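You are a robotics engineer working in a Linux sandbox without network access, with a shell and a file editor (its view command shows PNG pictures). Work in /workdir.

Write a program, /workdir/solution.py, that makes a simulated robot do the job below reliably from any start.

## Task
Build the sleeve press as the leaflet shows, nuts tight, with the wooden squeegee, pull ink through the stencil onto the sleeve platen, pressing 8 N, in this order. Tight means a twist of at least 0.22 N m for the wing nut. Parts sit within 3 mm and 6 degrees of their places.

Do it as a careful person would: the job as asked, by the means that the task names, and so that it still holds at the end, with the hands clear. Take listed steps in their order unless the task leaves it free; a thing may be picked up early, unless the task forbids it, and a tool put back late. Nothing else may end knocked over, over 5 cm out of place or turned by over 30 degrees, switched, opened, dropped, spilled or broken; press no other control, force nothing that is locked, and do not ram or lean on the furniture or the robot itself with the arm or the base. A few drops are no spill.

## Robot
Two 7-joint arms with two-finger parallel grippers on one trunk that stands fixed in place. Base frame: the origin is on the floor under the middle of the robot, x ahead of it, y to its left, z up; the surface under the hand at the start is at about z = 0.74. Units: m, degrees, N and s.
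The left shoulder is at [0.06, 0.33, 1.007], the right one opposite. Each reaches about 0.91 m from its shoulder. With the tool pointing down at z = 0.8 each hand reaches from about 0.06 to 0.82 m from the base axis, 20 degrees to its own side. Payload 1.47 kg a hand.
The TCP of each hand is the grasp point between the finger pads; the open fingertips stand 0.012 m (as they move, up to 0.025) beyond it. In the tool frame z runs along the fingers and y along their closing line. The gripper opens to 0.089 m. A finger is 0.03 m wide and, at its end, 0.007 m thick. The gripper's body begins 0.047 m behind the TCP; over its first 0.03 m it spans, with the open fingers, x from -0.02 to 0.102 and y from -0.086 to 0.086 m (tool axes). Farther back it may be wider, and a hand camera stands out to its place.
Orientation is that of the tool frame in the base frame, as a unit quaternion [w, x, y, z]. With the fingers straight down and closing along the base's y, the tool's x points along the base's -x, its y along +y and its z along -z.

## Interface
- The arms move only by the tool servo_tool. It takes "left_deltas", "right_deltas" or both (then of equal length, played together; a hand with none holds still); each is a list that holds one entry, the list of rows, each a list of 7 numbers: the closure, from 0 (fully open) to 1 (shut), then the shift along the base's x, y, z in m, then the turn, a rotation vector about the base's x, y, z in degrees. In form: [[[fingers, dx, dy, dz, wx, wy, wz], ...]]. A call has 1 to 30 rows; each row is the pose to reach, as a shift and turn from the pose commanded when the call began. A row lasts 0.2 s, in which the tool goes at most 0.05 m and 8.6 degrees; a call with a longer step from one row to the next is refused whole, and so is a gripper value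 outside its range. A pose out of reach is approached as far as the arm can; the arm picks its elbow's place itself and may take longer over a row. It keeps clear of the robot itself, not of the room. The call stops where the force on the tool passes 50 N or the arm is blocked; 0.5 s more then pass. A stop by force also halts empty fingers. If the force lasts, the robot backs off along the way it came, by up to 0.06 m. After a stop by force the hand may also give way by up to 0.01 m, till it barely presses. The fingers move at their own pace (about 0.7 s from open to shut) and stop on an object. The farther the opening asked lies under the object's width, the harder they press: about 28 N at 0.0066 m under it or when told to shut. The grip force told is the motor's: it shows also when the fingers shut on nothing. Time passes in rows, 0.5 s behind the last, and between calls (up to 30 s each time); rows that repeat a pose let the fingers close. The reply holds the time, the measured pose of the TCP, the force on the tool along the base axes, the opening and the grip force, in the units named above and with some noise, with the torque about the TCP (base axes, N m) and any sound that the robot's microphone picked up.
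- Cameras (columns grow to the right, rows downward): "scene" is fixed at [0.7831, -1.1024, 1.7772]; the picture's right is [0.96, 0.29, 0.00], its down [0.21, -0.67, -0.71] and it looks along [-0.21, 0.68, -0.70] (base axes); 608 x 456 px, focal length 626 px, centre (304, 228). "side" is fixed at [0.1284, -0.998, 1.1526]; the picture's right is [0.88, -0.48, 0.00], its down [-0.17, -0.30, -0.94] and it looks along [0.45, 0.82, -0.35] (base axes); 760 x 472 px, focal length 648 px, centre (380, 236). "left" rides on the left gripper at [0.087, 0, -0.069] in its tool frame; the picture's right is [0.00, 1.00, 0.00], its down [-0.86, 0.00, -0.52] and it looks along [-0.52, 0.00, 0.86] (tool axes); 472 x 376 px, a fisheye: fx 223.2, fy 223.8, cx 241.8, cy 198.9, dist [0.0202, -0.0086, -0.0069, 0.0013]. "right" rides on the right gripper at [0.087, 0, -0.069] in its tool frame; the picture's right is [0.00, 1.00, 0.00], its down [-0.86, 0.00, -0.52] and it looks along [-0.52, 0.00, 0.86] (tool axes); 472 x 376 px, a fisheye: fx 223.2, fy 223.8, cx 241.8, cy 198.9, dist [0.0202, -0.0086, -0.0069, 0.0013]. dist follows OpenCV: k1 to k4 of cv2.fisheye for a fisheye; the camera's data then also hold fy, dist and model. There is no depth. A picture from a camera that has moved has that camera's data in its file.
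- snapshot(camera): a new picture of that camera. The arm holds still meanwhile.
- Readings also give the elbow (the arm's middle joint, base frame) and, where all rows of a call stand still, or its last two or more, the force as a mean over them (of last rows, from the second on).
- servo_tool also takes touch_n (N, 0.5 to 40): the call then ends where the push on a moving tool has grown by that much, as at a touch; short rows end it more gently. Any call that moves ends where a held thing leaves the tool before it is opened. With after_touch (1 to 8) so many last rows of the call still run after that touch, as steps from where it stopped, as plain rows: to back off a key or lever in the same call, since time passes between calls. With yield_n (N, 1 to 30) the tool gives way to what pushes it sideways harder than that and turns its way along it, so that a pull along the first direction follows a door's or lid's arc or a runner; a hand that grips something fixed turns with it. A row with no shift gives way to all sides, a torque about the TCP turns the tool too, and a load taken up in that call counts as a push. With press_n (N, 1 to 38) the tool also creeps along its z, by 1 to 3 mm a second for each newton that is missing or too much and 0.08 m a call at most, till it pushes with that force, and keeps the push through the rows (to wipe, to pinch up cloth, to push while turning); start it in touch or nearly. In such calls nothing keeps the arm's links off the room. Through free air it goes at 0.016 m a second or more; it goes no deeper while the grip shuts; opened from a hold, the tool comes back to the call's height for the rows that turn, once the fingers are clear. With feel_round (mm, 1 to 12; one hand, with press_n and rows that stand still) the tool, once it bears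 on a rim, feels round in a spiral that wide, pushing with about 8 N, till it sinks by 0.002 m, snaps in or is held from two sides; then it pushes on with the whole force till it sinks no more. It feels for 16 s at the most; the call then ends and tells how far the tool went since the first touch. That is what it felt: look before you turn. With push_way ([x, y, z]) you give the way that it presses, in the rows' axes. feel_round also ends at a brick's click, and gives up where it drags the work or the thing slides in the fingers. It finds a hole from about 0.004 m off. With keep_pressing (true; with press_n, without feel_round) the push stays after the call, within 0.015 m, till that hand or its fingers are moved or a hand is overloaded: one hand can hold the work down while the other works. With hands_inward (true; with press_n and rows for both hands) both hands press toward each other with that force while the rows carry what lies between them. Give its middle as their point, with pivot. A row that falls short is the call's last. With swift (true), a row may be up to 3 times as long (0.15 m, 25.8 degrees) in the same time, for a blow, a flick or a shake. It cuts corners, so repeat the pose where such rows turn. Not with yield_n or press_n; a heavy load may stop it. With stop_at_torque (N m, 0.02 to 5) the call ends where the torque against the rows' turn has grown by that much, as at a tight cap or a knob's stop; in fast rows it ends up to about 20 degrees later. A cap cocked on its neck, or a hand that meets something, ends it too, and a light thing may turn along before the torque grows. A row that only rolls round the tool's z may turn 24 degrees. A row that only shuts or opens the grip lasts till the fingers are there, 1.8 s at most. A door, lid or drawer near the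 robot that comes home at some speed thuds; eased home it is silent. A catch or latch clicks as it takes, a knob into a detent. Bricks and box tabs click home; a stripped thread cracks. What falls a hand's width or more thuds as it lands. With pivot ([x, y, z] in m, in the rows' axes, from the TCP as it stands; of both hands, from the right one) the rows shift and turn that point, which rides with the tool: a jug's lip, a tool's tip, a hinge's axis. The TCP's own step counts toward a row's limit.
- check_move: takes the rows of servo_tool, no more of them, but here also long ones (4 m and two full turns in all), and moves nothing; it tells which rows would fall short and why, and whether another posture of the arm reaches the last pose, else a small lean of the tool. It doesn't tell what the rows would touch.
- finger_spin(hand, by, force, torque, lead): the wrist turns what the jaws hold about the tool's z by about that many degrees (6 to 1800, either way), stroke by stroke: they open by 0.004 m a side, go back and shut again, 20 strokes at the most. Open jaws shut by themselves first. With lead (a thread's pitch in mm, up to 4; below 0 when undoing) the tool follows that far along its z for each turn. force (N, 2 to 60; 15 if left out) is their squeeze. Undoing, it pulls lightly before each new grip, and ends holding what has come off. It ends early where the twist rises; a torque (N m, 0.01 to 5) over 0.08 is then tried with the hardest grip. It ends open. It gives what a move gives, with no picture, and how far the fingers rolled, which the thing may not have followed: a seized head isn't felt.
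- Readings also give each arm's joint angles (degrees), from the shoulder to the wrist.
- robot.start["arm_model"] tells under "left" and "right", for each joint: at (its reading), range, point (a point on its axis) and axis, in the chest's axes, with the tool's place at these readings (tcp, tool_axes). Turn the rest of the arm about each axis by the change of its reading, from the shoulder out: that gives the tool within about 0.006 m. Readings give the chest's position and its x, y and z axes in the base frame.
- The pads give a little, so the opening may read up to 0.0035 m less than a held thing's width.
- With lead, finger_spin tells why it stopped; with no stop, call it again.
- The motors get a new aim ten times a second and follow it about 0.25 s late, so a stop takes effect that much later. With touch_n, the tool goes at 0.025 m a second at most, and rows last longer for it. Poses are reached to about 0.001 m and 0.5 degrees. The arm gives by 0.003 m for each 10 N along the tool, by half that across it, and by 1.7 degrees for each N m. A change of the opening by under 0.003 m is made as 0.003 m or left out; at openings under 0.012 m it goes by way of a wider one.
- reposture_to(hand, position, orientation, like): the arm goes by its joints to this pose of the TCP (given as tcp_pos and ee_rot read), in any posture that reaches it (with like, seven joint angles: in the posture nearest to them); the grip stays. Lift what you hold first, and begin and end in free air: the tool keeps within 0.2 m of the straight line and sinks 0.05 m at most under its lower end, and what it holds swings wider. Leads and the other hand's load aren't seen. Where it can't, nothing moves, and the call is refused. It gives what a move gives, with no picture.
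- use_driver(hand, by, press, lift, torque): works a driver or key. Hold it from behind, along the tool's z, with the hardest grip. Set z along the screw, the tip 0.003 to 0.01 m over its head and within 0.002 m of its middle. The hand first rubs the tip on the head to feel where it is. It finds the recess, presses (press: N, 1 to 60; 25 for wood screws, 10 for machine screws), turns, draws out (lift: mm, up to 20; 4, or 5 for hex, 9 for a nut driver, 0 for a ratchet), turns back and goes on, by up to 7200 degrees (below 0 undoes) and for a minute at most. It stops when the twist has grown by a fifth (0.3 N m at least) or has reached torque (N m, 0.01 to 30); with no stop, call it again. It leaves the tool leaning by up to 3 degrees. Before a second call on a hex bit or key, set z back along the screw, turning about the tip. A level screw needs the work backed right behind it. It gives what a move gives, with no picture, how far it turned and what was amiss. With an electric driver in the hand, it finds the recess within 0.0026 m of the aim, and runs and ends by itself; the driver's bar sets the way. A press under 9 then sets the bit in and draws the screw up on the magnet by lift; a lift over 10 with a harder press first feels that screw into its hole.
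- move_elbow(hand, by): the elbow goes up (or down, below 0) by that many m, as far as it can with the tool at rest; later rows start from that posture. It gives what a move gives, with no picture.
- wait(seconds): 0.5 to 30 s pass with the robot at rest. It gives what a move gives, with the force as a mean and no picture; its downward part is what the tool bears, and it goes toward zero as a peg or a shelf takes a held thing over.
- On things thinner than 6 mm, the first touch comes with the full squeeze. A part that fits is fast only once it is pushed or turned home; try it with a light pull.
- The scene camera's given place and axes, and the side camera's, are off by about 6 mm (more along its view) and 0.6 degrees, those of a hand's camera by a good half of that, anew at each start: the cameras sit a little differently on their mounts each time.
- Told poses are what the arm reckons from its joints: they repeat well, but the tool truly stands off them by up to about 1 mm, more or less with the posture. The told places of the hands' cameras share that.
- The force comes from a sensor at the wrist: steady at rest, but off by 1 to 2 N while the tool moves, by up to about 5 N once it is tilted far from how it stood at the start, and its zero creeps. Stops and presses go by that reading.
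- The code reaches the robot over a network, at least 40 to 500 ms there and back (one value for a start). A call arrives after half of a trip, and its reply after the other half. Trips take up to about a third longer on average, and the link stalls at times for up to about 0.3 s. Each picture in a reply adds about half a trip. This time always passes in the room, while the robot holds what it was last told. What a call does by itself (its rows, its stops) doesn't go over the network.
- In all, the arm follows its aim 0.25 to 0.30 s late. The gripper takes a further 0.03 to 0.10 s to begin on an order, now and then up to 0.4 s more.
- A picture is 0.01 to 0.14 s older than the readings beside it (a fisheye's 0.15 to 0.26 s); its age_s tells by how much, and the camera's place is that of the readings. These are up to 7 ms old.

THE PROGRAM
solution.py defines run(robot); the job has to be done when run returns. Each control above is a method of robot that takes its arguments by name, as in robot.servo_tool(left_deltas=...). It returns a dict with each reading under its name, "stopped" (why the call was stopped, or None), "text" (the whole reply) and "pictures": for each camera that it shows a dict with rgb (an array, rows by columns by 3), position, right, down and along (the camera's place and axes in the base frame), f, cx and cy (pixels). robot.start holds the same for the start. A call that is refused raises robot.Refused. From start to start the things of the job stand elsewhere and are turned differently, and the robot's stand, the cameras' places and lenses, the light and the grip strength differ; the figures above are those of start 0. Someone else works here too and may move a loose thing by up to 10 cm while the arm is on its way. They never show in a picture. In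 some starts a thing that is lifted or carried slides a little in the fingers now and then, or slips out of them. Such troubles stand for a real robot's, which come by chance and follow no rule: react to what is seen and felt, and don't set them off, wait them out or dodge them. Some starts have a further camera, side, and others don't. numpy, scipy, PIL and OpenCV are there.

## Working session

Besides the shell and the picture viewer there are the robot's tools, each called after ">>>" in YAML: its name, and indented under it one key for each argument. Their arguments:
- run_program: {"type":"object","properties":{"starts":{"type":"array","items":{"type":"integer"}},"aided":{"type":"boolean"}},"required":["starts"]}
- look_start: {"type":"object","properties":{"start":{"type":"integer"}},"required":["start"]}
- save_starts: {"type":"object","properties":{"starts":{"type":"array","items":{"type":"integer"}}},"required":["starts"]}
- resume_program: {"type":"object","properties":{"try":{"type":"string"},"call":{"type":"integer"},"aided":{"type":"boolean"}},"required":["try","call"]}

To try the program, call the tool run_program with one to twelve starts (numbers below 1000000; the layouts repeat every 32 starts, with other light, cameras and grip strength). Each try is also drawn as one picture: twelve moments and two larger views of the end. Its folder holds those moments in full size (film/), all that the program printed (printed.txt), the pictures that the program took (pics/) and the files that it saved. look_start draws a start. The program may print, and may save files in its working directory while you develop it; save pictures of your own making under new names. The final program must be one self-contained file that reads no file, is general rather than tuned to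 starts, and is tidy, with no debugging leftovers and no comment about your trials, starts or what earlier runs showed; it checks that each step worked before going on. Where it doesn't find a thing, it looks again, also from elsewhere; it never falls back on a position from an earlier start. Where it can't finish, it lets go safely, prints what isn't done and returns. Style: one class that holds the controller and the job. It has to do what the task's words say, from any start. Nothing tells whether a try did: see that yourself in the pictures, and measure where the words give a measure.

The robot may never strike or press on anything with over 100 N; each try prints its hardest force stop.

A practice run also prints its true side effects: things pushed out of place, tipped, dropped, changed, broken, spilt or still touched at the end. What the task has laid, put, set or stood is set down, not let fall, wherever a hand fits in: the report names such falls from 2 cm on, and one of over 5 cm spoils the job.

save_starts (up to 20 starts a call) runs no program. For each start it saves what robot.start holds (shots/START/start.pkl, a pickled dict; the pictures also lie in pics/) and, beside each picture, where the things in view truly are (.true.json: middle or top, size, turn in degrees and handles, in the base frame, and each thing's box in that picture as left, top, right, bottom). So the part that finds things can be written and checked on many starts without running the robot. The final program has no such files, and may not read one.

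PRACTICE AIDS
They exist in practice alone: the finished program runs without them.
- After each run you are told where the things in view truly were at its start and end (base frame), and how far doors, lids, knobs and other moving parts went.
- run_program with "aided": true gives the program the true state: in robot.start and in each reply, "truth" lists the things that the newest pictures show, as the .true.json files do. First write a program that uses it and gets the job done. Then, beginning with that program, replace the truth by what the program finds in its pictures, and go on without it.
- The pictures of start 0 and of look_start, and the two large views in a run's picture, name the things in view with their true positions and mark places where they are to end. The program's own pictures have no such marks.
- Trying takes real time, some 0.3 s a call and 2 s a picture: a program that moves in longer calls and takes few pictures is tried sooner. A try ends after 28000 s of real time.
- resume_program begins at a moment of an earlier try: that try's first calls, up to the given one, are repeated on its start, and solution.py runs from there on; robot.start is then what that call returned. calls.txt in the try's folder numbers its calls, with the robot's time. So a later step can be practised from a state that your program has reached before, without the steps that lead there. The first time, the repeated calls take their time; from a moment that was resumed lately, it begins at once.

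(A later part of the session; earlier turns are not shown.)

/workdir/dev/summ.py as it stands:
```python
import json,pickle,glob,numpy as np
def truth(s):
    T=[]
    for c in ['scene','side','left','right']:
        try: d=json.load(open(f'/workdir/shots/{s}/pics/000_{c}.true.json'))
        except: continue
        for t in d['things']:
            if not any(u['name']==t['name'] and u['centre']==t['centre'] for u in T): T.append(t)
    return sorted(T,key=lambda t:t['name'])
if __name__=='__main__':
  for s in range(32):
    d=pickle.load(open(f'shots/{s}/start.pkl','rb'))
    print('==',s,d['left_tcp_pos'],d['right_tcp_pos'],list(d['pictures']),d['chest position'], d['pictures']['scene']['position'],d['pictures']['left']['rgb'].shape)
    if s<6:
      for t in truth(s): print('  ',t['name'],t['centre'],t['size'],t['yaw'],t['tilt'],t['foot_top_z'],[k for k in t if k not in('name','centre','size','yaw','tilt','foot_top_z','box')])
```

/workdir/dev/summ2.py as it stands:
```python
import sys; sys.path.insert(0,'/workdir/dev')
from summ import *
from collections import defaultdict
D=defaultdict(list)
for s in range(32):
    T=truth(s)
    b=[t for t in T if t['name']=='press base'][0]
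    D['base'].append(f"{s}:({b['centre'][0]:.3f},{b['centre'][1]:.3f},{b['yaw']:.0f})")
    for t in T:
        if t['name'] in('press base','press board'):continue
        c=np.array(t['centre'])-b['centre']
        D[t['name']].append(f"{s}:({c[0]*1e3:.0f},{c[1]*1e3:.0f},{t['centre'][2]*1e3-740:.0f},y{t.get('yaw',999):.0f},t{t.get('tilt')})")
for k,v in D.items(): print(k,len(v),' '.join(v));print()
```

>>> run_program:
  starts: [3]
  aided: true

```text
start 3: the program ran to its end; ended at 98 s after 102 calls; force stops 0; side effects: none; picture: runs/005_start3/film.png
truly, at the start (base frame, m): rail spacer middle [0.317, -0.3, 0.761], turned -170.0 degrees; rail washer middle [0.531, -0.305, 0.762], turned -90.0 degrees; rail spacer middle [0.44, -0.318, 0.761], turned 162.0 degrees; rail washer middle [0.531, -0.361, 0.762], turned -90.0 degrees; register rail middle [0.596, -0.245, 0.762], turned -90.0 degrees; platen riser middle [0.487, -0.31, 0.761], turned 0.0 degrees; sleeve platen middle [0.471, -0.148, 0.758], turned -90.0 degrees; sleeve screen middle [0.515, 0.415, 0.769], turned -90.0 degrees; wing nut middle [0.297, -0.086, 0.749], turned 128.0 degrees; screen pad middle [0.335, 0.24, 0.767], turned 169.0 degrees; wing nut middle [0.382, -0.28, 0.76], turned -74.0 degrees; screen pad middle [0.368, 0.49, 0.767], turned -122.0 degrees; register fork middle [0.349, 0.362, 0.76], turned -73.0 degrees; wooden squeegee middle [0.449, 0.271, 0.789], turned 142.0 degrees; press base middle [0.471, 0.06, 0.783], turned -90.0 degrees; press board middle [0.471, 0.06, 0.755], turned -90.0 degrees
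truly, at the end (base frame, m): rail spacer middle [0.317, -0.3, 0.761], turned -170.0 degrees; rail washer middle [0.531, -0.305, 0.762], turned -90.0 degrees; rail spacer middle [0.44, -0.318, 0.761], turned 162.0 degrees; rail washer middle [0.531, -0.361, 0.762], turned -90.0 degrees; register rail middle [0.596, -0.245, 0.762], turned -90.0 degrees; platen riser middle [0.487, -0.31, 0.761], turned 0.0 degrees; sleeve platen middle [0.471, -0.148, 0.758], turned -90.0 degrees; sleeve screen middle [0.515, 0.415, 0.769], turned -90.0 degrees; wing nut middle [0.297, -0.086, 0.749], turned 128.0 degrees; screen pad middle [0.335, 0.24, 0.767], turned 169.0 degrees; wing nut middle [0.382, -0.28, 0.76], turned -74.0 degrees; screen pad middle [0.368, 0.49, 0.767], turned -122.0 degrees; register fork middle [0.349, 0.362, 0.76], turned -73.0 degrees; wooden squeegee middle [0.449, 0.271, 0.789], turned 142.0 degrees; press base middle [0.471, 0.06, 0.783], turned -90.0 degrees; press board middle [0.471, 0.06, 0.755], turned -90.0 degrees
[0.4055, 0.2214, 1.0489]
rail spacer [ 0.317 -0.3    0.761] [ 0.3484 -0.3003  0.803 ]
rail spacer [ 0.317 -0.3    0.761] [ 0.317  -0.2993  0.8301]
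rail spacer [ 0.44  -0.318  0.761] [ 0.4727 -0.3178  0.8026]
rail spacer [ 0.44  -0.318  0.761] [ 0.4394 -0.3183  0.8292]
rail washer [ 0.531 -0.305  0.762] [ 0.5629 -0.3047  0.8038]
rail washer [ 0.531 -0.305  0.762] [ 0.5301 -0.3056  0.8296]
rail washer [ 0.531 -0.361  0.762] [ 0.5634 -0.3611  0.8041]
rail washer [ 0.531 -0.361  0.762] [ 0.5304 -0.3606  0.8303]
register rail [ 0.596 -0.245  0.762] [ 0.6281 -0.2455  0.8033]
register rail [ 0.596 -0.245  0.762] [ 0.5958 -0.2455  0.8311]
platen riser [ 0.487 -0.31   0.761] [ 0.5182 -0.3088  0.803 ]
platen riser [ 0.487 -0.31   0.761] [ 0.4863 -0.3109  0.8289]
sleeve platen [ 0.471 -0.148  0.758] [ 0.5035 -0.1484  0.8002]
sleeve platen [ 0.471 -0.148  0.758] [ 0.4701 -0.1474  0.8263]
wing nut [ 0.297 -0.086  0.749] [ 0.3289 -0.0865  0.7916]
wing nut [ 0.297 -0.086  0.749] [ 0.2967 -0.0854  0.8172]
wing nut [ 0.382 -0.28   0.76 ] [ 0.4145 -0.2801  0.8013]
wing nut [ 0.382 -0.28   0.76 ] [ 0.3816 -0.2798  0.8283]
BASE [ 0.576 -0.045  0.783] [ 0.6086 -0.0467  0.826 ]
BASE [ 0.576 -0.045  0.783] [ 0.5754 -0.0439  0.8495]
BASE [0.471 0.06  0.783] [0.5026 0.0586 0.8252]
BASE [0.471 0.06  0.783] [0.4708 0.06   0.8508]
BASE [0.361 0.01  0.773] [0.393  0.01   0.8149]
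BASE [0.361 0.01  0.773] [0.3612 0.0093 0.8405]
screen pad [0.335 0.24  0.767] [0.3619 0.2403 0.8391]
screen pad [0.335 0.24  0.767] [0.3178 0.2396 0.8592]
screen pad [0.368 0.49  0.767] [0.3956 0.4899 0.8387]
screen pad [0.368 0.49  0.767] [0.3506 0.4896 0.8597]
register fork [0.349 0.362 0.76 ] [0.3807 0.3621 0.8011]
register fork [0.349 0.362 0.76 ] [0.3493 0.3617 0.8294]
wooden squeegee [0.449 0.271 0.789] [0.4767 0.2714 0.861 ]
wooden squeegee [0.449 0.271 0.789] [0.4304 0.271  0.8814]
sleeve screen [0.515 0.415 0.769] [0.5415 0.4147 0.8404]
sleeve screen [0.515 0.415 0.769] [0.4967 0.4144 0.8615]
sleeve screen [0.605 0.415 0.769] [0.6317 0.4154 0.841 ]
sleeve screen [0.605 0.415 0.769] [0.5872 0.414  0.8612]
sleeve screen [0.425 0.415 0.769] [0.4508 0.4145 0.8412]
sleeve screen [0.425 0.415 0.769] [0.4083 0.4152 0.8609]
STAND [0.511 0.27  0.763] [0.5381 0.2704 0.8341]
STAND [0.511 0.27  0.763] [0.4932 0.2701 0.8553]
```

View /workdir/runs/004_start27/pics/000_scene.png

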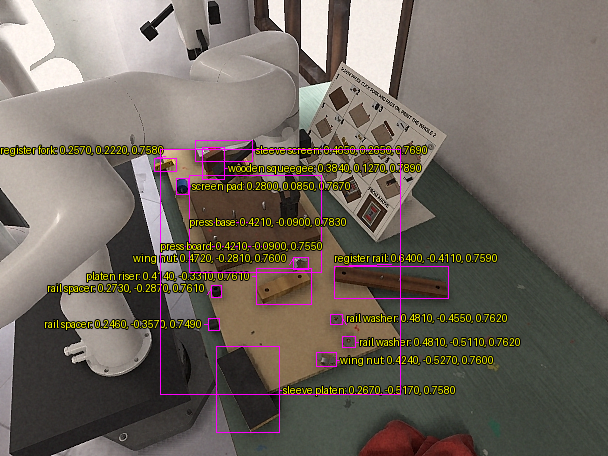

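```bash
cd /workdir; cat > dev/mont.py <<'E'
import cv2,numpy as np,glob,sys
def mont(ims,cols,out='view/a.png'):
    h=max(i.shape[0] for i in ims); w=max(i.shape[1] for i in ims)
    rows=(len(ims)+cols-1)//cols
    o=np.zeros((h*rows,w*cols,3),'uint8')
    for k,i in enumerate(ims):
        if i.ndim==2: i=np.dstack([i]*3)
        o[k//cols*h:k//cols*h+i.shape[0],k%cols*w:k%cols*w+i.shape[1]]=i
    cv2.imwrite('/workdir/'+out,o)
E
python3 -c "
import sys; sys.path.insert(0,'dev')
from mont import *
fs=sorted(glob.glob('runs/005_start3/pics/*t.png'))[2:]
print(len(fs))
def c(f,r=45,k=4): return cv2.resize(cv2.imread(f)[199-r:199+r,242-r:242+r][::-1,::-1],None,fx=k,fy=k,interpolation=cv2.INTER_CUBIC)
mont([c(fs[i]) for i in (0,1,4,5,14,15,16,17,24,25,26,27)],4,'view/a.png')
mont([cv2.imread(fs[i])[::-1,::-1] for i in (8,10,13,18,21,23,28,29,31,32,35,39)],4,'view/b.png')
"
```

```text
40
```

View /workdir/view/a.png

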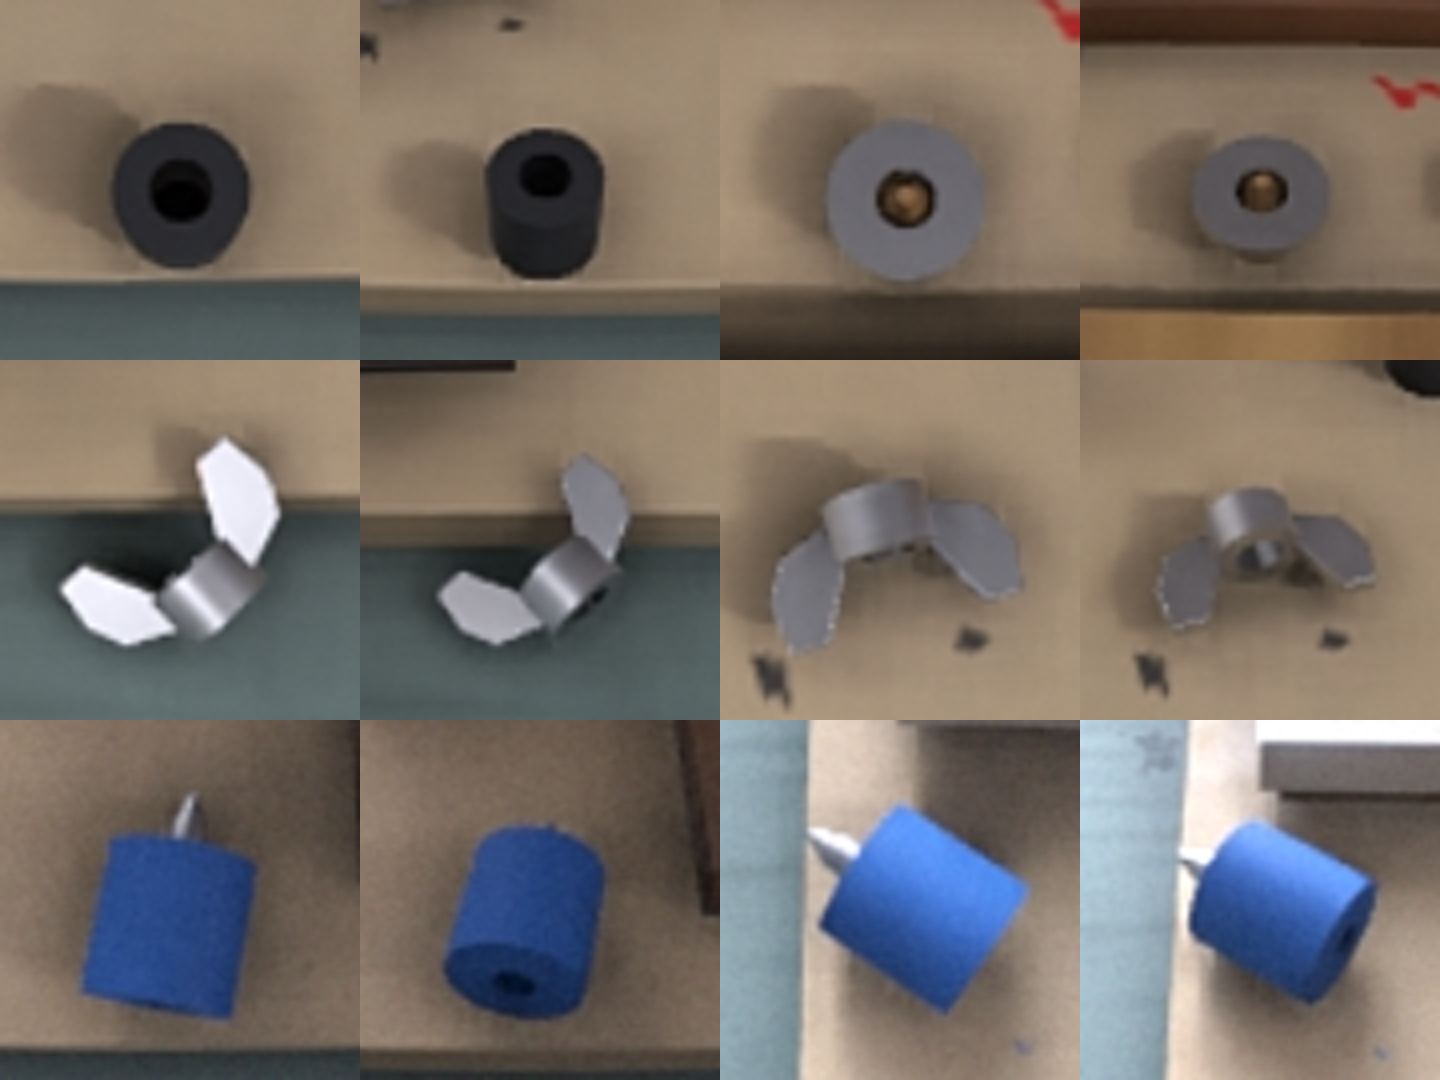

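View /workdir/view/b.png

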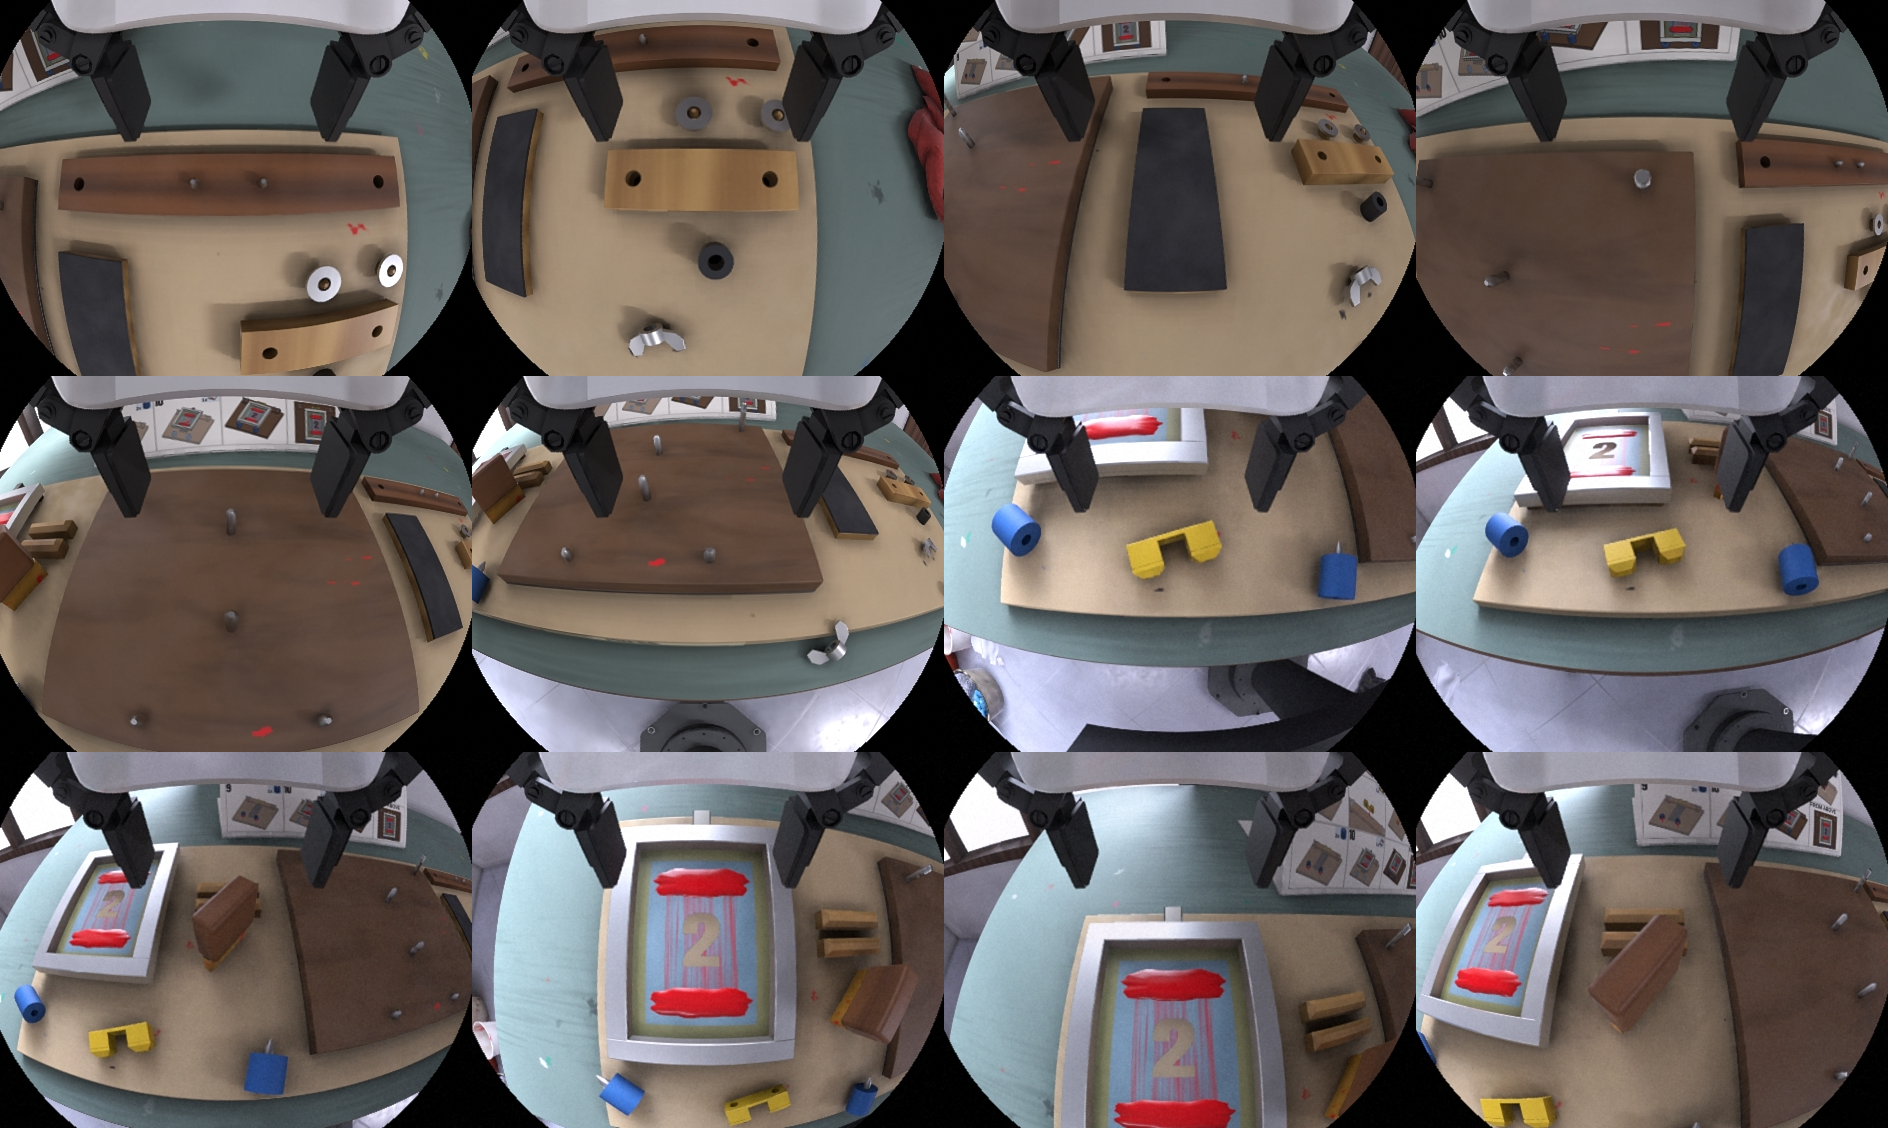

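```bash
cd /workdir
cat > dev/lib1.py <<'E'
import numpy as np, cv2, os, pickle, time
from scipy.spatial.transform import Rotation as Rot
DOWN=np.array([[-1.,0,0],[0,1,0],[0,0,-1]])
def rot(v): return Rot.from_rotvec(v,degrees=True).as_matrix()
def rz(a): return rot([0,0,a])
def ry(a): return rot([0,a,0])
def rx(a): return rot([a,0,0])
def rvec(R): return Rot.from_matrix(R).as_rotvec(degrees=True)
def unit(v): return v/np.linalg.norm(v,axis=-1,keepdims=True)
CAM=np.array([0.087,0,-0.069])
def fk(m,q):
    q=np.atleast_2d(q); n=len(q)
    R=np.tile(np.eye(3),(n,1,1)); t=np.zeros((n,3)); P=[];A=[]
    for i in range(7):
        p=np.array(m['point'][i]); a=unit(np.array(m['axis'][i]))
        P.append(R@p+t); A.append(R@a)
        Ri=Rot.from_rotvec(np.outer(q[:,i]-m['at'][i],a),degrees=True).as_matrix()
        t=t+np.einsum('nij,nj->ni',R,p-Ri@p); R=R@Ri
    o=np.array([0,0,1.007])
    return R@np.array(m['tcp'])+t+o, R@np.array(m['tool_axes']).T, np.stack(P,1)+o, np.stack(A,1)
def ik(m,p,R,q,it=20):
    q=np.array(q,float)[None]
    for k in range(it):
        p1,R1,P,A=fk(m,q)
        e=np.concatenate([p-p1,0.3*Rot.from_matrix(R@R1.transpose(0,2,1)).as_rotvec()],1)
        J=np.concatenate([np.cross(A,p1[:,None]-P),0.3*A],2).transpose(0,2,1)
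        Ji=J.transpose(0,2,1)@np.linalg.inv(J@J.transpose(0,2,1)+1e-4*np.eye(6))
        d=np.zeros_like(q); d[:,2]=-0.1*np.radians(q[:,2])
        dq=np.einsum('nij,nj->ni',Ji,e-np.einsum('nij,nj->ni',J,d))+d
        q=q+np.degrees(dq*min(1,0.4/np.abs(dq).max()))
    return q[0],np.linalg.norm(e)
def swing(z):
    a=np.cross([0,0,-1.],z); s=np.linalg.norm(a)
    return np.eye(3) if s<1e-9 else rot(a/s*np.degrees(np.arctan2(s,-z[2])))
def twist(R):
    M=swing(R[:,2]).T@R@DOWN.T
    return np.degrees(np.arctan2(M[1,0],M[0,0]))
class R:
    def __init__(s,robot):
        s.robot=robot; s.r=dict(robot.start); s.g={'left':0.,'right':0.}; s.n=0
        s.m=robot.start.get('arm_model') or pickle.load(open('/workdir/shots/0/start.pkl','rb'))['arm_model']
        for h in s.g: s.g[h]=0. if s.r[h+'_width']>0.085 else 1.
    def upd(s,r):
        s.r.update(r); return r
    def pose(s,h):
        w,x,y,z=s.r[h+'_ee_rot']
        return np.array(s.r[h+'_tcp_pos']),Rot.from_quat([x,y,z,w]).as_matrix()
    def q(s,h): return np.array(s.r[h+'_joint angles'])
    def F(s,h): return np.array(s.r[h+'_contact_force'])
    def path(s,p0,R0,p,Rm,dt,n):
        t0=twist(R0)
        return [(p0+(p-p0)*u,swing(unit(R0[:,2]*(1-u)+Rm[:,2]*u))@rz(t0+dt*u)@DOWN) for u in np.arange(1,n+1)/n]
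    def go(s,h,p=None,Rm=None,g=None,step=0.04,astep=7,hold=0,**kw):
        p0,R0=s.pose(h)
        p=p0 if p is None else np.array(p,float); Rm=R0 if Rm is None else Rm
        if g is not None: s.g[h]=g
        dt=(twist(Rm)-twist(R0)+180)%360-180
        if abs(dt)>8 or np.linalg.norm(p-p0)>0.1:
            q=s.q(h)
            for pp,RR in s.path(p0,R0,p,Rm,dt,8): q,e=ik(s.m[h],pp,RR,q,3)
            if abs(q[6])>185:
                sg=np.sign(q[6])*np.sign(s.m[h]['axis'][6][2]*-s.m[h]['tool_axes'][2][2])
                dt-=360*sg
        ang=np.degrees(np.arccos(np.clip(R0[:,2]@Rm[:,2],-1,1)))
        n=max(1,int(np.ceil(max(np.linalg.norm(p-p0)/step,(abs(dt)+ang)/astep))))
        P=s.path(p0,R0,p,Rm,dt,n); P+=[P[-1]]*hold
        for i in range(0,len(P),24):
            rows=[[s.g[h],*(a-p0),*rvec(b@R0.T)] for a,b in P[i:i+24]]
            r=s.upd(s.robot.servo_tool(**{h+'_deltas':[rows]},**kw))
            p0,R0=P[i:i+24][-1]
            if r['stopped']:
                if 'touch_n' not in kw: print('STOP',r['stopped'])
                break
        a,b=s.pose(h)
        if not r['stopped'] and (np.linalg.norm(a-p)>0.003 or np.linalg.norm(rvec(b@Rm.T))>1.5) and not kw: print('MISS',h,(a-p).round(4),rvec(b@Rm.T).round(1),s.q(h))
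        return r
    def rel(s,h,d,n=1,w=(0,0,0),g=None,hold=0,**kw):
        if g is not None: s.g[h]=g
        rows=[[s.g[h],*(np.array(d)*min(i+1,n)/n),*(np.array(w)*min(i+1,n)/n)] for i in range(n+hold)]
        return s.upd(s.robot.servo_tool(**{h+'_deltas':[rows]},**kw))
    def grip(s,h,w):
        return s.rel(h,[0,0,0],g=float(np.clip(1-w/0.0888,0,1)))
    def wait(s,t=0.5): return s.upd(s.robot.wait(seconds=t))
    def snap(s,c,tag=''):
        r=s.upd(s.robot.snapshot(camera=c)); p=r['pictures'][c]
        s.n+=1
        pickle.dump(dict(pic=p,cam=c,tag=tag,r={k:v for k,v in s.r.items() if k not in('pictures',)}),open(f'v{s.n:03d}.pkl','wb'))
        return p
    def camgo(s,h,cp,Rm,**kw):
        return s.go(h,np.array(cp)-Rm@CAM,Rm,**kw)
    def lookat(s,h,target,dist,elev,az,tag=''):
        Rm=rz(az)@ry(-(90-elev-31.1))@DOWN
        along=Rm@np.array([-0.517,0,0.856])
        r=s.camgo(h,np.array(target)-along*dist,Rm,hold=2)
        return s.snap(h,tag)
    def things(s,name): return [t for t in s.r['truth'] if t['name']==name]
E
cat > dev/e3.py <<'E'
def run(robot):
    t0=time.time()
    s=R(robot)
    b=np.array(s.things('press base')[0]['centre']); b[2]=0.77
    s.go('left',[0.35,0.45,1.05])
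    h='right'
    for az,el,d in ((0,75,.26),(-60,60,.26),(-120,75,.24),(-180,85,.26),(-240,60,.26),(-300,75,.24),(-90,45,.22),(-270,45,.22)):
        s.lookat(h,b,d,el,az,'base'); print(az,el,s.q(h),s.pose(h)[0])
    # finger geometry
    s.go(h,b+[-0.03,-0.07,0.08],rz(-90)@DOWN)
    for w in (0.0888,0.07,0.05,0.04,0.03,0.02,0.01,0.0):
        s.go(h,b+[-0.03,-0.07,0.032],rz(-90)@DOWN); s.grip(h,w); s.wait()
        if w in(0.0888,0.04,0.02,0): s.snap(h,'fingers')
        r=s.rel(h,[0,0,-0.025],n=25,touch_n=2); s.wait()
        print(w,s.r[h+'_width'],r['stopped'],s.pose(h)[0]-b,s.F(h),s.r[h+'_moment'])
    print(r['text'])
    s.grip(h,0.03)
    for tilt in (-60,-45,-30,-15,15,25):
        Rm=rz(-150)@ry(tilt)@DOWN if tilt>0 else rz(-90)@ry(tilt)@DOWN
        Rm=rz(180)@ry(-tilt)@DOWN if tilt<0 else rz(-90)@ry(-tilt)@DOWN
        s.go(h,b+[-0.07,-0.07,0.06]); s.go(h,b+[-0.07,-0.07,0.06],Rm); s.go(h,b+[-0.07,-0.07,0.035],Rm);s.wait()
        r=s.rel(h,[0,0,-0.025],n=25,touch_n=2); s.wait()
        print(tilt,s.r[h+'_width'],r['stopped'],s.pose(h)[0]-b,s.F(h),s.r[h+'_moment'],s.q(h))
        s.snap('side','tilt');
        if tilt in(-60,25): s.snap('scene','tilt')
    s.rel(h,[0,0,0.1],n=4)
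    print(time.time()-t0)
E
cat dev/lib1.py dev/e3.py > solution.py
```

```text
(no output)
```

>>> run_program:
  starts: [0]
  aided: true

```text
start 0: the program ran to its end; ended at 189 s after 115 calls; force stops 0; side effects: none; picture: runs/006_start0/film.png
truly, at the start (base frame, m): rail spacer middle [0.388, -0.295, 0.761], turned 10.0 degrees; rail washer middle [0.581, -0.455, 0.762], turned -90.0 degrees; rail spacer middle [0.38, -0.399, 0.761], turned -22.0 degrees; rail washer middle [0.581, -0.511, 0.762], turned -90.0 degrees; register rail middle [0.745, -0.399, 0.759], turned -22.0 degrees; platen riser middle [0.521, -0.387, 0.761], turned -90.0 degrees; sleeve platen middle [0.521, -0.298, 0.758], turned -90.0 degrees; sleeve screen middle [0.565, 0.265, 0.769], turned -90.0 degrees; wing nut middle [0.529, -0.522, 0.76], turned -140.0 degrees; screen pad middle [0.355, -0.048, 0.767], turned 102.0 degrees; wing nut middle [0.387, -0.482, 0.76], turned 144.0 degrees; screen pad middle [0.372, 0.152, 0.767], turned -39.0 degrees; register fork middle [0.381, 0.296, 0.76], turned -54.0 degrees; wooden squeegee middle [0.477, 0.139, 0.789], turned 23.0 degrees; press base middle [0.521, -0.09, 0.783], turned -90.0 degrees; press board middle [0.521, -0.09, 0.755], turned -90.0 degrees
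truly, at the end (base frame, m): rail spacer middle [0.388, -0.295, 0.761], turned 10.0 degrees; rail washer middle [0.581, -0.455, 0.762], turned -90.0 degrees; rail spacer middle [0.38, -0.399, 0.761], turned -22.0 degrees; rail washer middle [0.581, -0.511, 0.762], turned -90.0 degrees; register rail middle [0.745, -0.399, 0.759], turned -22.0 degrees; platen riser middle [0.521, -0.387, 0.761], turned -90.0 degrees; sleeve platen middle [0.521, -0.298, 0.758], turned -90.0 degrees; sleeve screen middle [0.565, 0.265, 0.769], turned -90.0 degrees; wing nut middle [0.531, -0.52, 0.76], turned -140.0 degrees; screen pad middle [0.356, -0.045, 0.767], turned 66.0 degrees; wing nut middle [0.389, -0.483, 0.76], turned 144.0 degrees; screen pad middle [0.373, 0.153, 0.767], turned 41.0 degrees; register fork middle [0.381, 0.296, 0.76], turned -54.0 degrees; wooden squeegee middle [0.477, 0.139, 0.789], turned 23.0 degrees; press base middle [0.521, -0.09, 0.783], turned -90.0 degrees; press board middle [0.521, -0.09, 0.755], turned -90.0 degrees
oment: [0.06, 0.02, 0.0]
left_width: 0.0888
left_grip_force: 0.0
left_joint angles: [-47.3, -34.8, 18.6, 132.7, 10.6, 80.8, 146.5]
left_elbow: [-0.0128, 0.226, 1.2761]
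right_tcp_pos: [0.4908, -0.1601, 0.7942]
right_ee_rot: [0.003, 0.706, 0.708, -0.001]
right_contact_force: [-0.2, -0.3, 0.5]
right_moment: [0.04, -0.03, 0.0]
right_width: 0.0
right_grip_force: 22.5
right_joint angles: [-49.2, 50.0, 76.3, 125.1, -60.8, 59.0, -27.6]
right_elbow: [0.2501, -0.4731, 1.186]
right joints allow a turn about the tool's z of: [230.0, -150.0]
chest position: [-0.0001, -0.0002, 1.007]
chest axes: [[1.0, 0.0, 0.0], [0.0, 1.0, 0.0], [0.0, 0.0, 1.0]]
stopped in row 10 (right hand): the force on the tool changed by as much as was asked; the commanded pose now lies on the row's line, as far along as the tool got
-60 0.03 stopped in row 12 (right hand): the force on the tool changed by as much as was asked; the commanded pose now lies on the row's line, as far along as the tool got [-0.0703 -0.0704  0.0254] [0.4 0.7 0.4] [-0.04, 0.07, -0.09] [ -45.8   31.4   74.8  159.3 -140.4   67.   144.5]
-45 0.03 stopped in row 9 (right hand): the force on the tool changed by as much as was asked; the commanded pose now lies on the row's line, as far along as the tool got [-0.0698 -0.0706  0.0282] [0.2 0.6 0.5] [-0.05, 0.07, -0.05] [ -57.9   30.2   82.7  153.9 -125.3   47.2  128.9]
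-30 0.03 stopped in row 7 (right hand): the force on the tool changed by as much as was asked; the commanded pose now lies on the row's line, as far along as the tool got [-0.0697 -0.0702  0.0291] [0.2 0.1 0.6] [-0.02, 0.03, 0.0] [ -60.4   29.8   81.9  148.4 -101.3   36.   104.6]
-15 0.03 stopped in row 10 (right hand): the force on the tool changed by as much as was asked; the commanded pose now lies on the row's line, as far along as the tool got [-0.0699 -0.0693  0.0277] [-0.2  0.   0.5] [0.01, -0.01, 0.0] [-58.4  34.1  80.4 142.7 -73.6  39.3  78.7]
15 0.03 stopped in row 9 (right hand): the force on the tool changed by as much as was asked; the commanded pose now lies on the row's line, as far along as the tool got [-0.0697 -0.0704  0.0279] [-0.2 -0.5 -0.1] [0.07, -0.03, 0.01] [-42.1  48.6  78.8 125.8 -63.5  74.  -17.2]
25 0.03 stopped in row 8 (right hand): the force on the tool changed by as much as was asked; the commanded pose now lies on the row's line, as far along as the tool got [-0.0699 -0.0697  0.0292] [ 0.  -0.6  0. ] [0.1, 0.0, 0.01] [-31.4  46.4  73.5 121.  -62.7  81.8 -14.8]
159.37875151634216
```

```bash
cd /workdir; head -20 runs/006_start0/printed.txt | cut -c1-260 | sed 's/stopped in row.*tool got//'; python3 -c "
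import sys; sys.path.insert(0,'dev')
from mont import *
import pickle
V=[pickle.load(open(f,'rb')) for f in sorted(glob.glob('runs/006_start0/v*.pkl'))]
print([(v['cam'],v['tag']) for v in V])
S=[v['pic']['rgb'][60:330,130:460,::-1] for v in V if v['cam']=='side']
mont([cv2.resize(s,None,fx=1.45,fy=1.45) for s in (S[0],S[2],S[4],S[5])]+[v['pic']['rgb'][...,::-1] for v in V[8:12]],4)
"
```

```text
0 75 [ -23.5   40.3   65.7   90.4  -25.9   85.6 -134.4] [ 0.5179 -0.09    0.9309]
-60 60 [-21.8  21.4  60.1 109.1 -20.   61.1 -73.7] [ 0.4986 -0.0511  0.9239]
-120 75 [-30.3   8.4  56.  125.3   3.9  37.1 -38.2] [ 0.5201 -0.0921  0.9112]
-180 85 [-32.   -9.6  63.4 137.  -12.8  25.6  43.1] [ 0.4956 -0.0903  0.9294]
-240 60 [-26.6  20.6  55.5 108.  -20.5  61.6  97.5] [ 0.5433 -0.1281  0.9238]
-300 75 [ -0.8  29.2  40.   92.4 -24.7  81.3 165.1] [ 0.5218 -0.0886  0.9116]
-90 45 [-13.4  50.4  71.5  92.6 -54.9  86.9 -22.4] [ 0.5213 -0.0352  0.8799]
-270 45 [-47.7  22.1  68.1 123.2  -9.6  44.2 114.6] [ 0.5212 -0.1449  0.8794]
0.0888 0.0888  [-0.03   -0.07    0.0122] [ 0.  -0.2  0.1] [0.04, -0.01, 0.0]
0.07 0.0699  [-0.0308 -0.07    0.0188] [-0.1 -0.1  0.2] [0.03, -0.02, 0.01]
0.05 0.05  [-0.0296 -0.0699  0.023 ] [-0.1 -0.2  0.4] [0.02, -0.01, 0.01]
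0.04 0.04  [-0.0296 -0.0697  0.0243] [-0.1  0.   0.2] [0.0, -0.01, 0.01]
0.03 0.03  [-0.0299 -0.0706  0.0252] [-0.2 -0.1  0.2] [0.02, -0.03, 0.0]
0.02 0.02  [-0.0306 -0.0696  0.0255] [-0.1 -0.2  0.2] [0.04, -0.03, 0.0]
0.01 0.01  [-0.0296 -0.0698  0.0251] [-0.3 -0.1  0.2] [0.03, -0.05, 0.0]
0.0 0.0  [-0.0301 -0.07    0.0242] [-0.1 -0.2  0.5] [0.02, 0.0, 0.0]
time: 128.3
left_tcp_pos: [0.3497, 0.4496, 1.05]
left_ee_rot: [0.0, 0.0, 1.0, 0.001]
left_contact_force: [0.1, -0.5, -0.4]
[('right', 'base'), ('right', 'base'), ('right', 'base'), ('right', 'base'), ('right', 'base'), ('right', 'base'), ('right', 'base'), ('right', 'base'), ('right', 'fingers'), ('right', 'fingers'), ('right', 'fingers'), ('right', 'fingers'), ('side', 'tilt'), ('scene', 'tilt'), ('side', 'tilt'), ('side', 'tilt'), ('side', 'tilt'), ('side', 'tilt'), ('side', 'tilt'), ('scene', 'tilt')]
```

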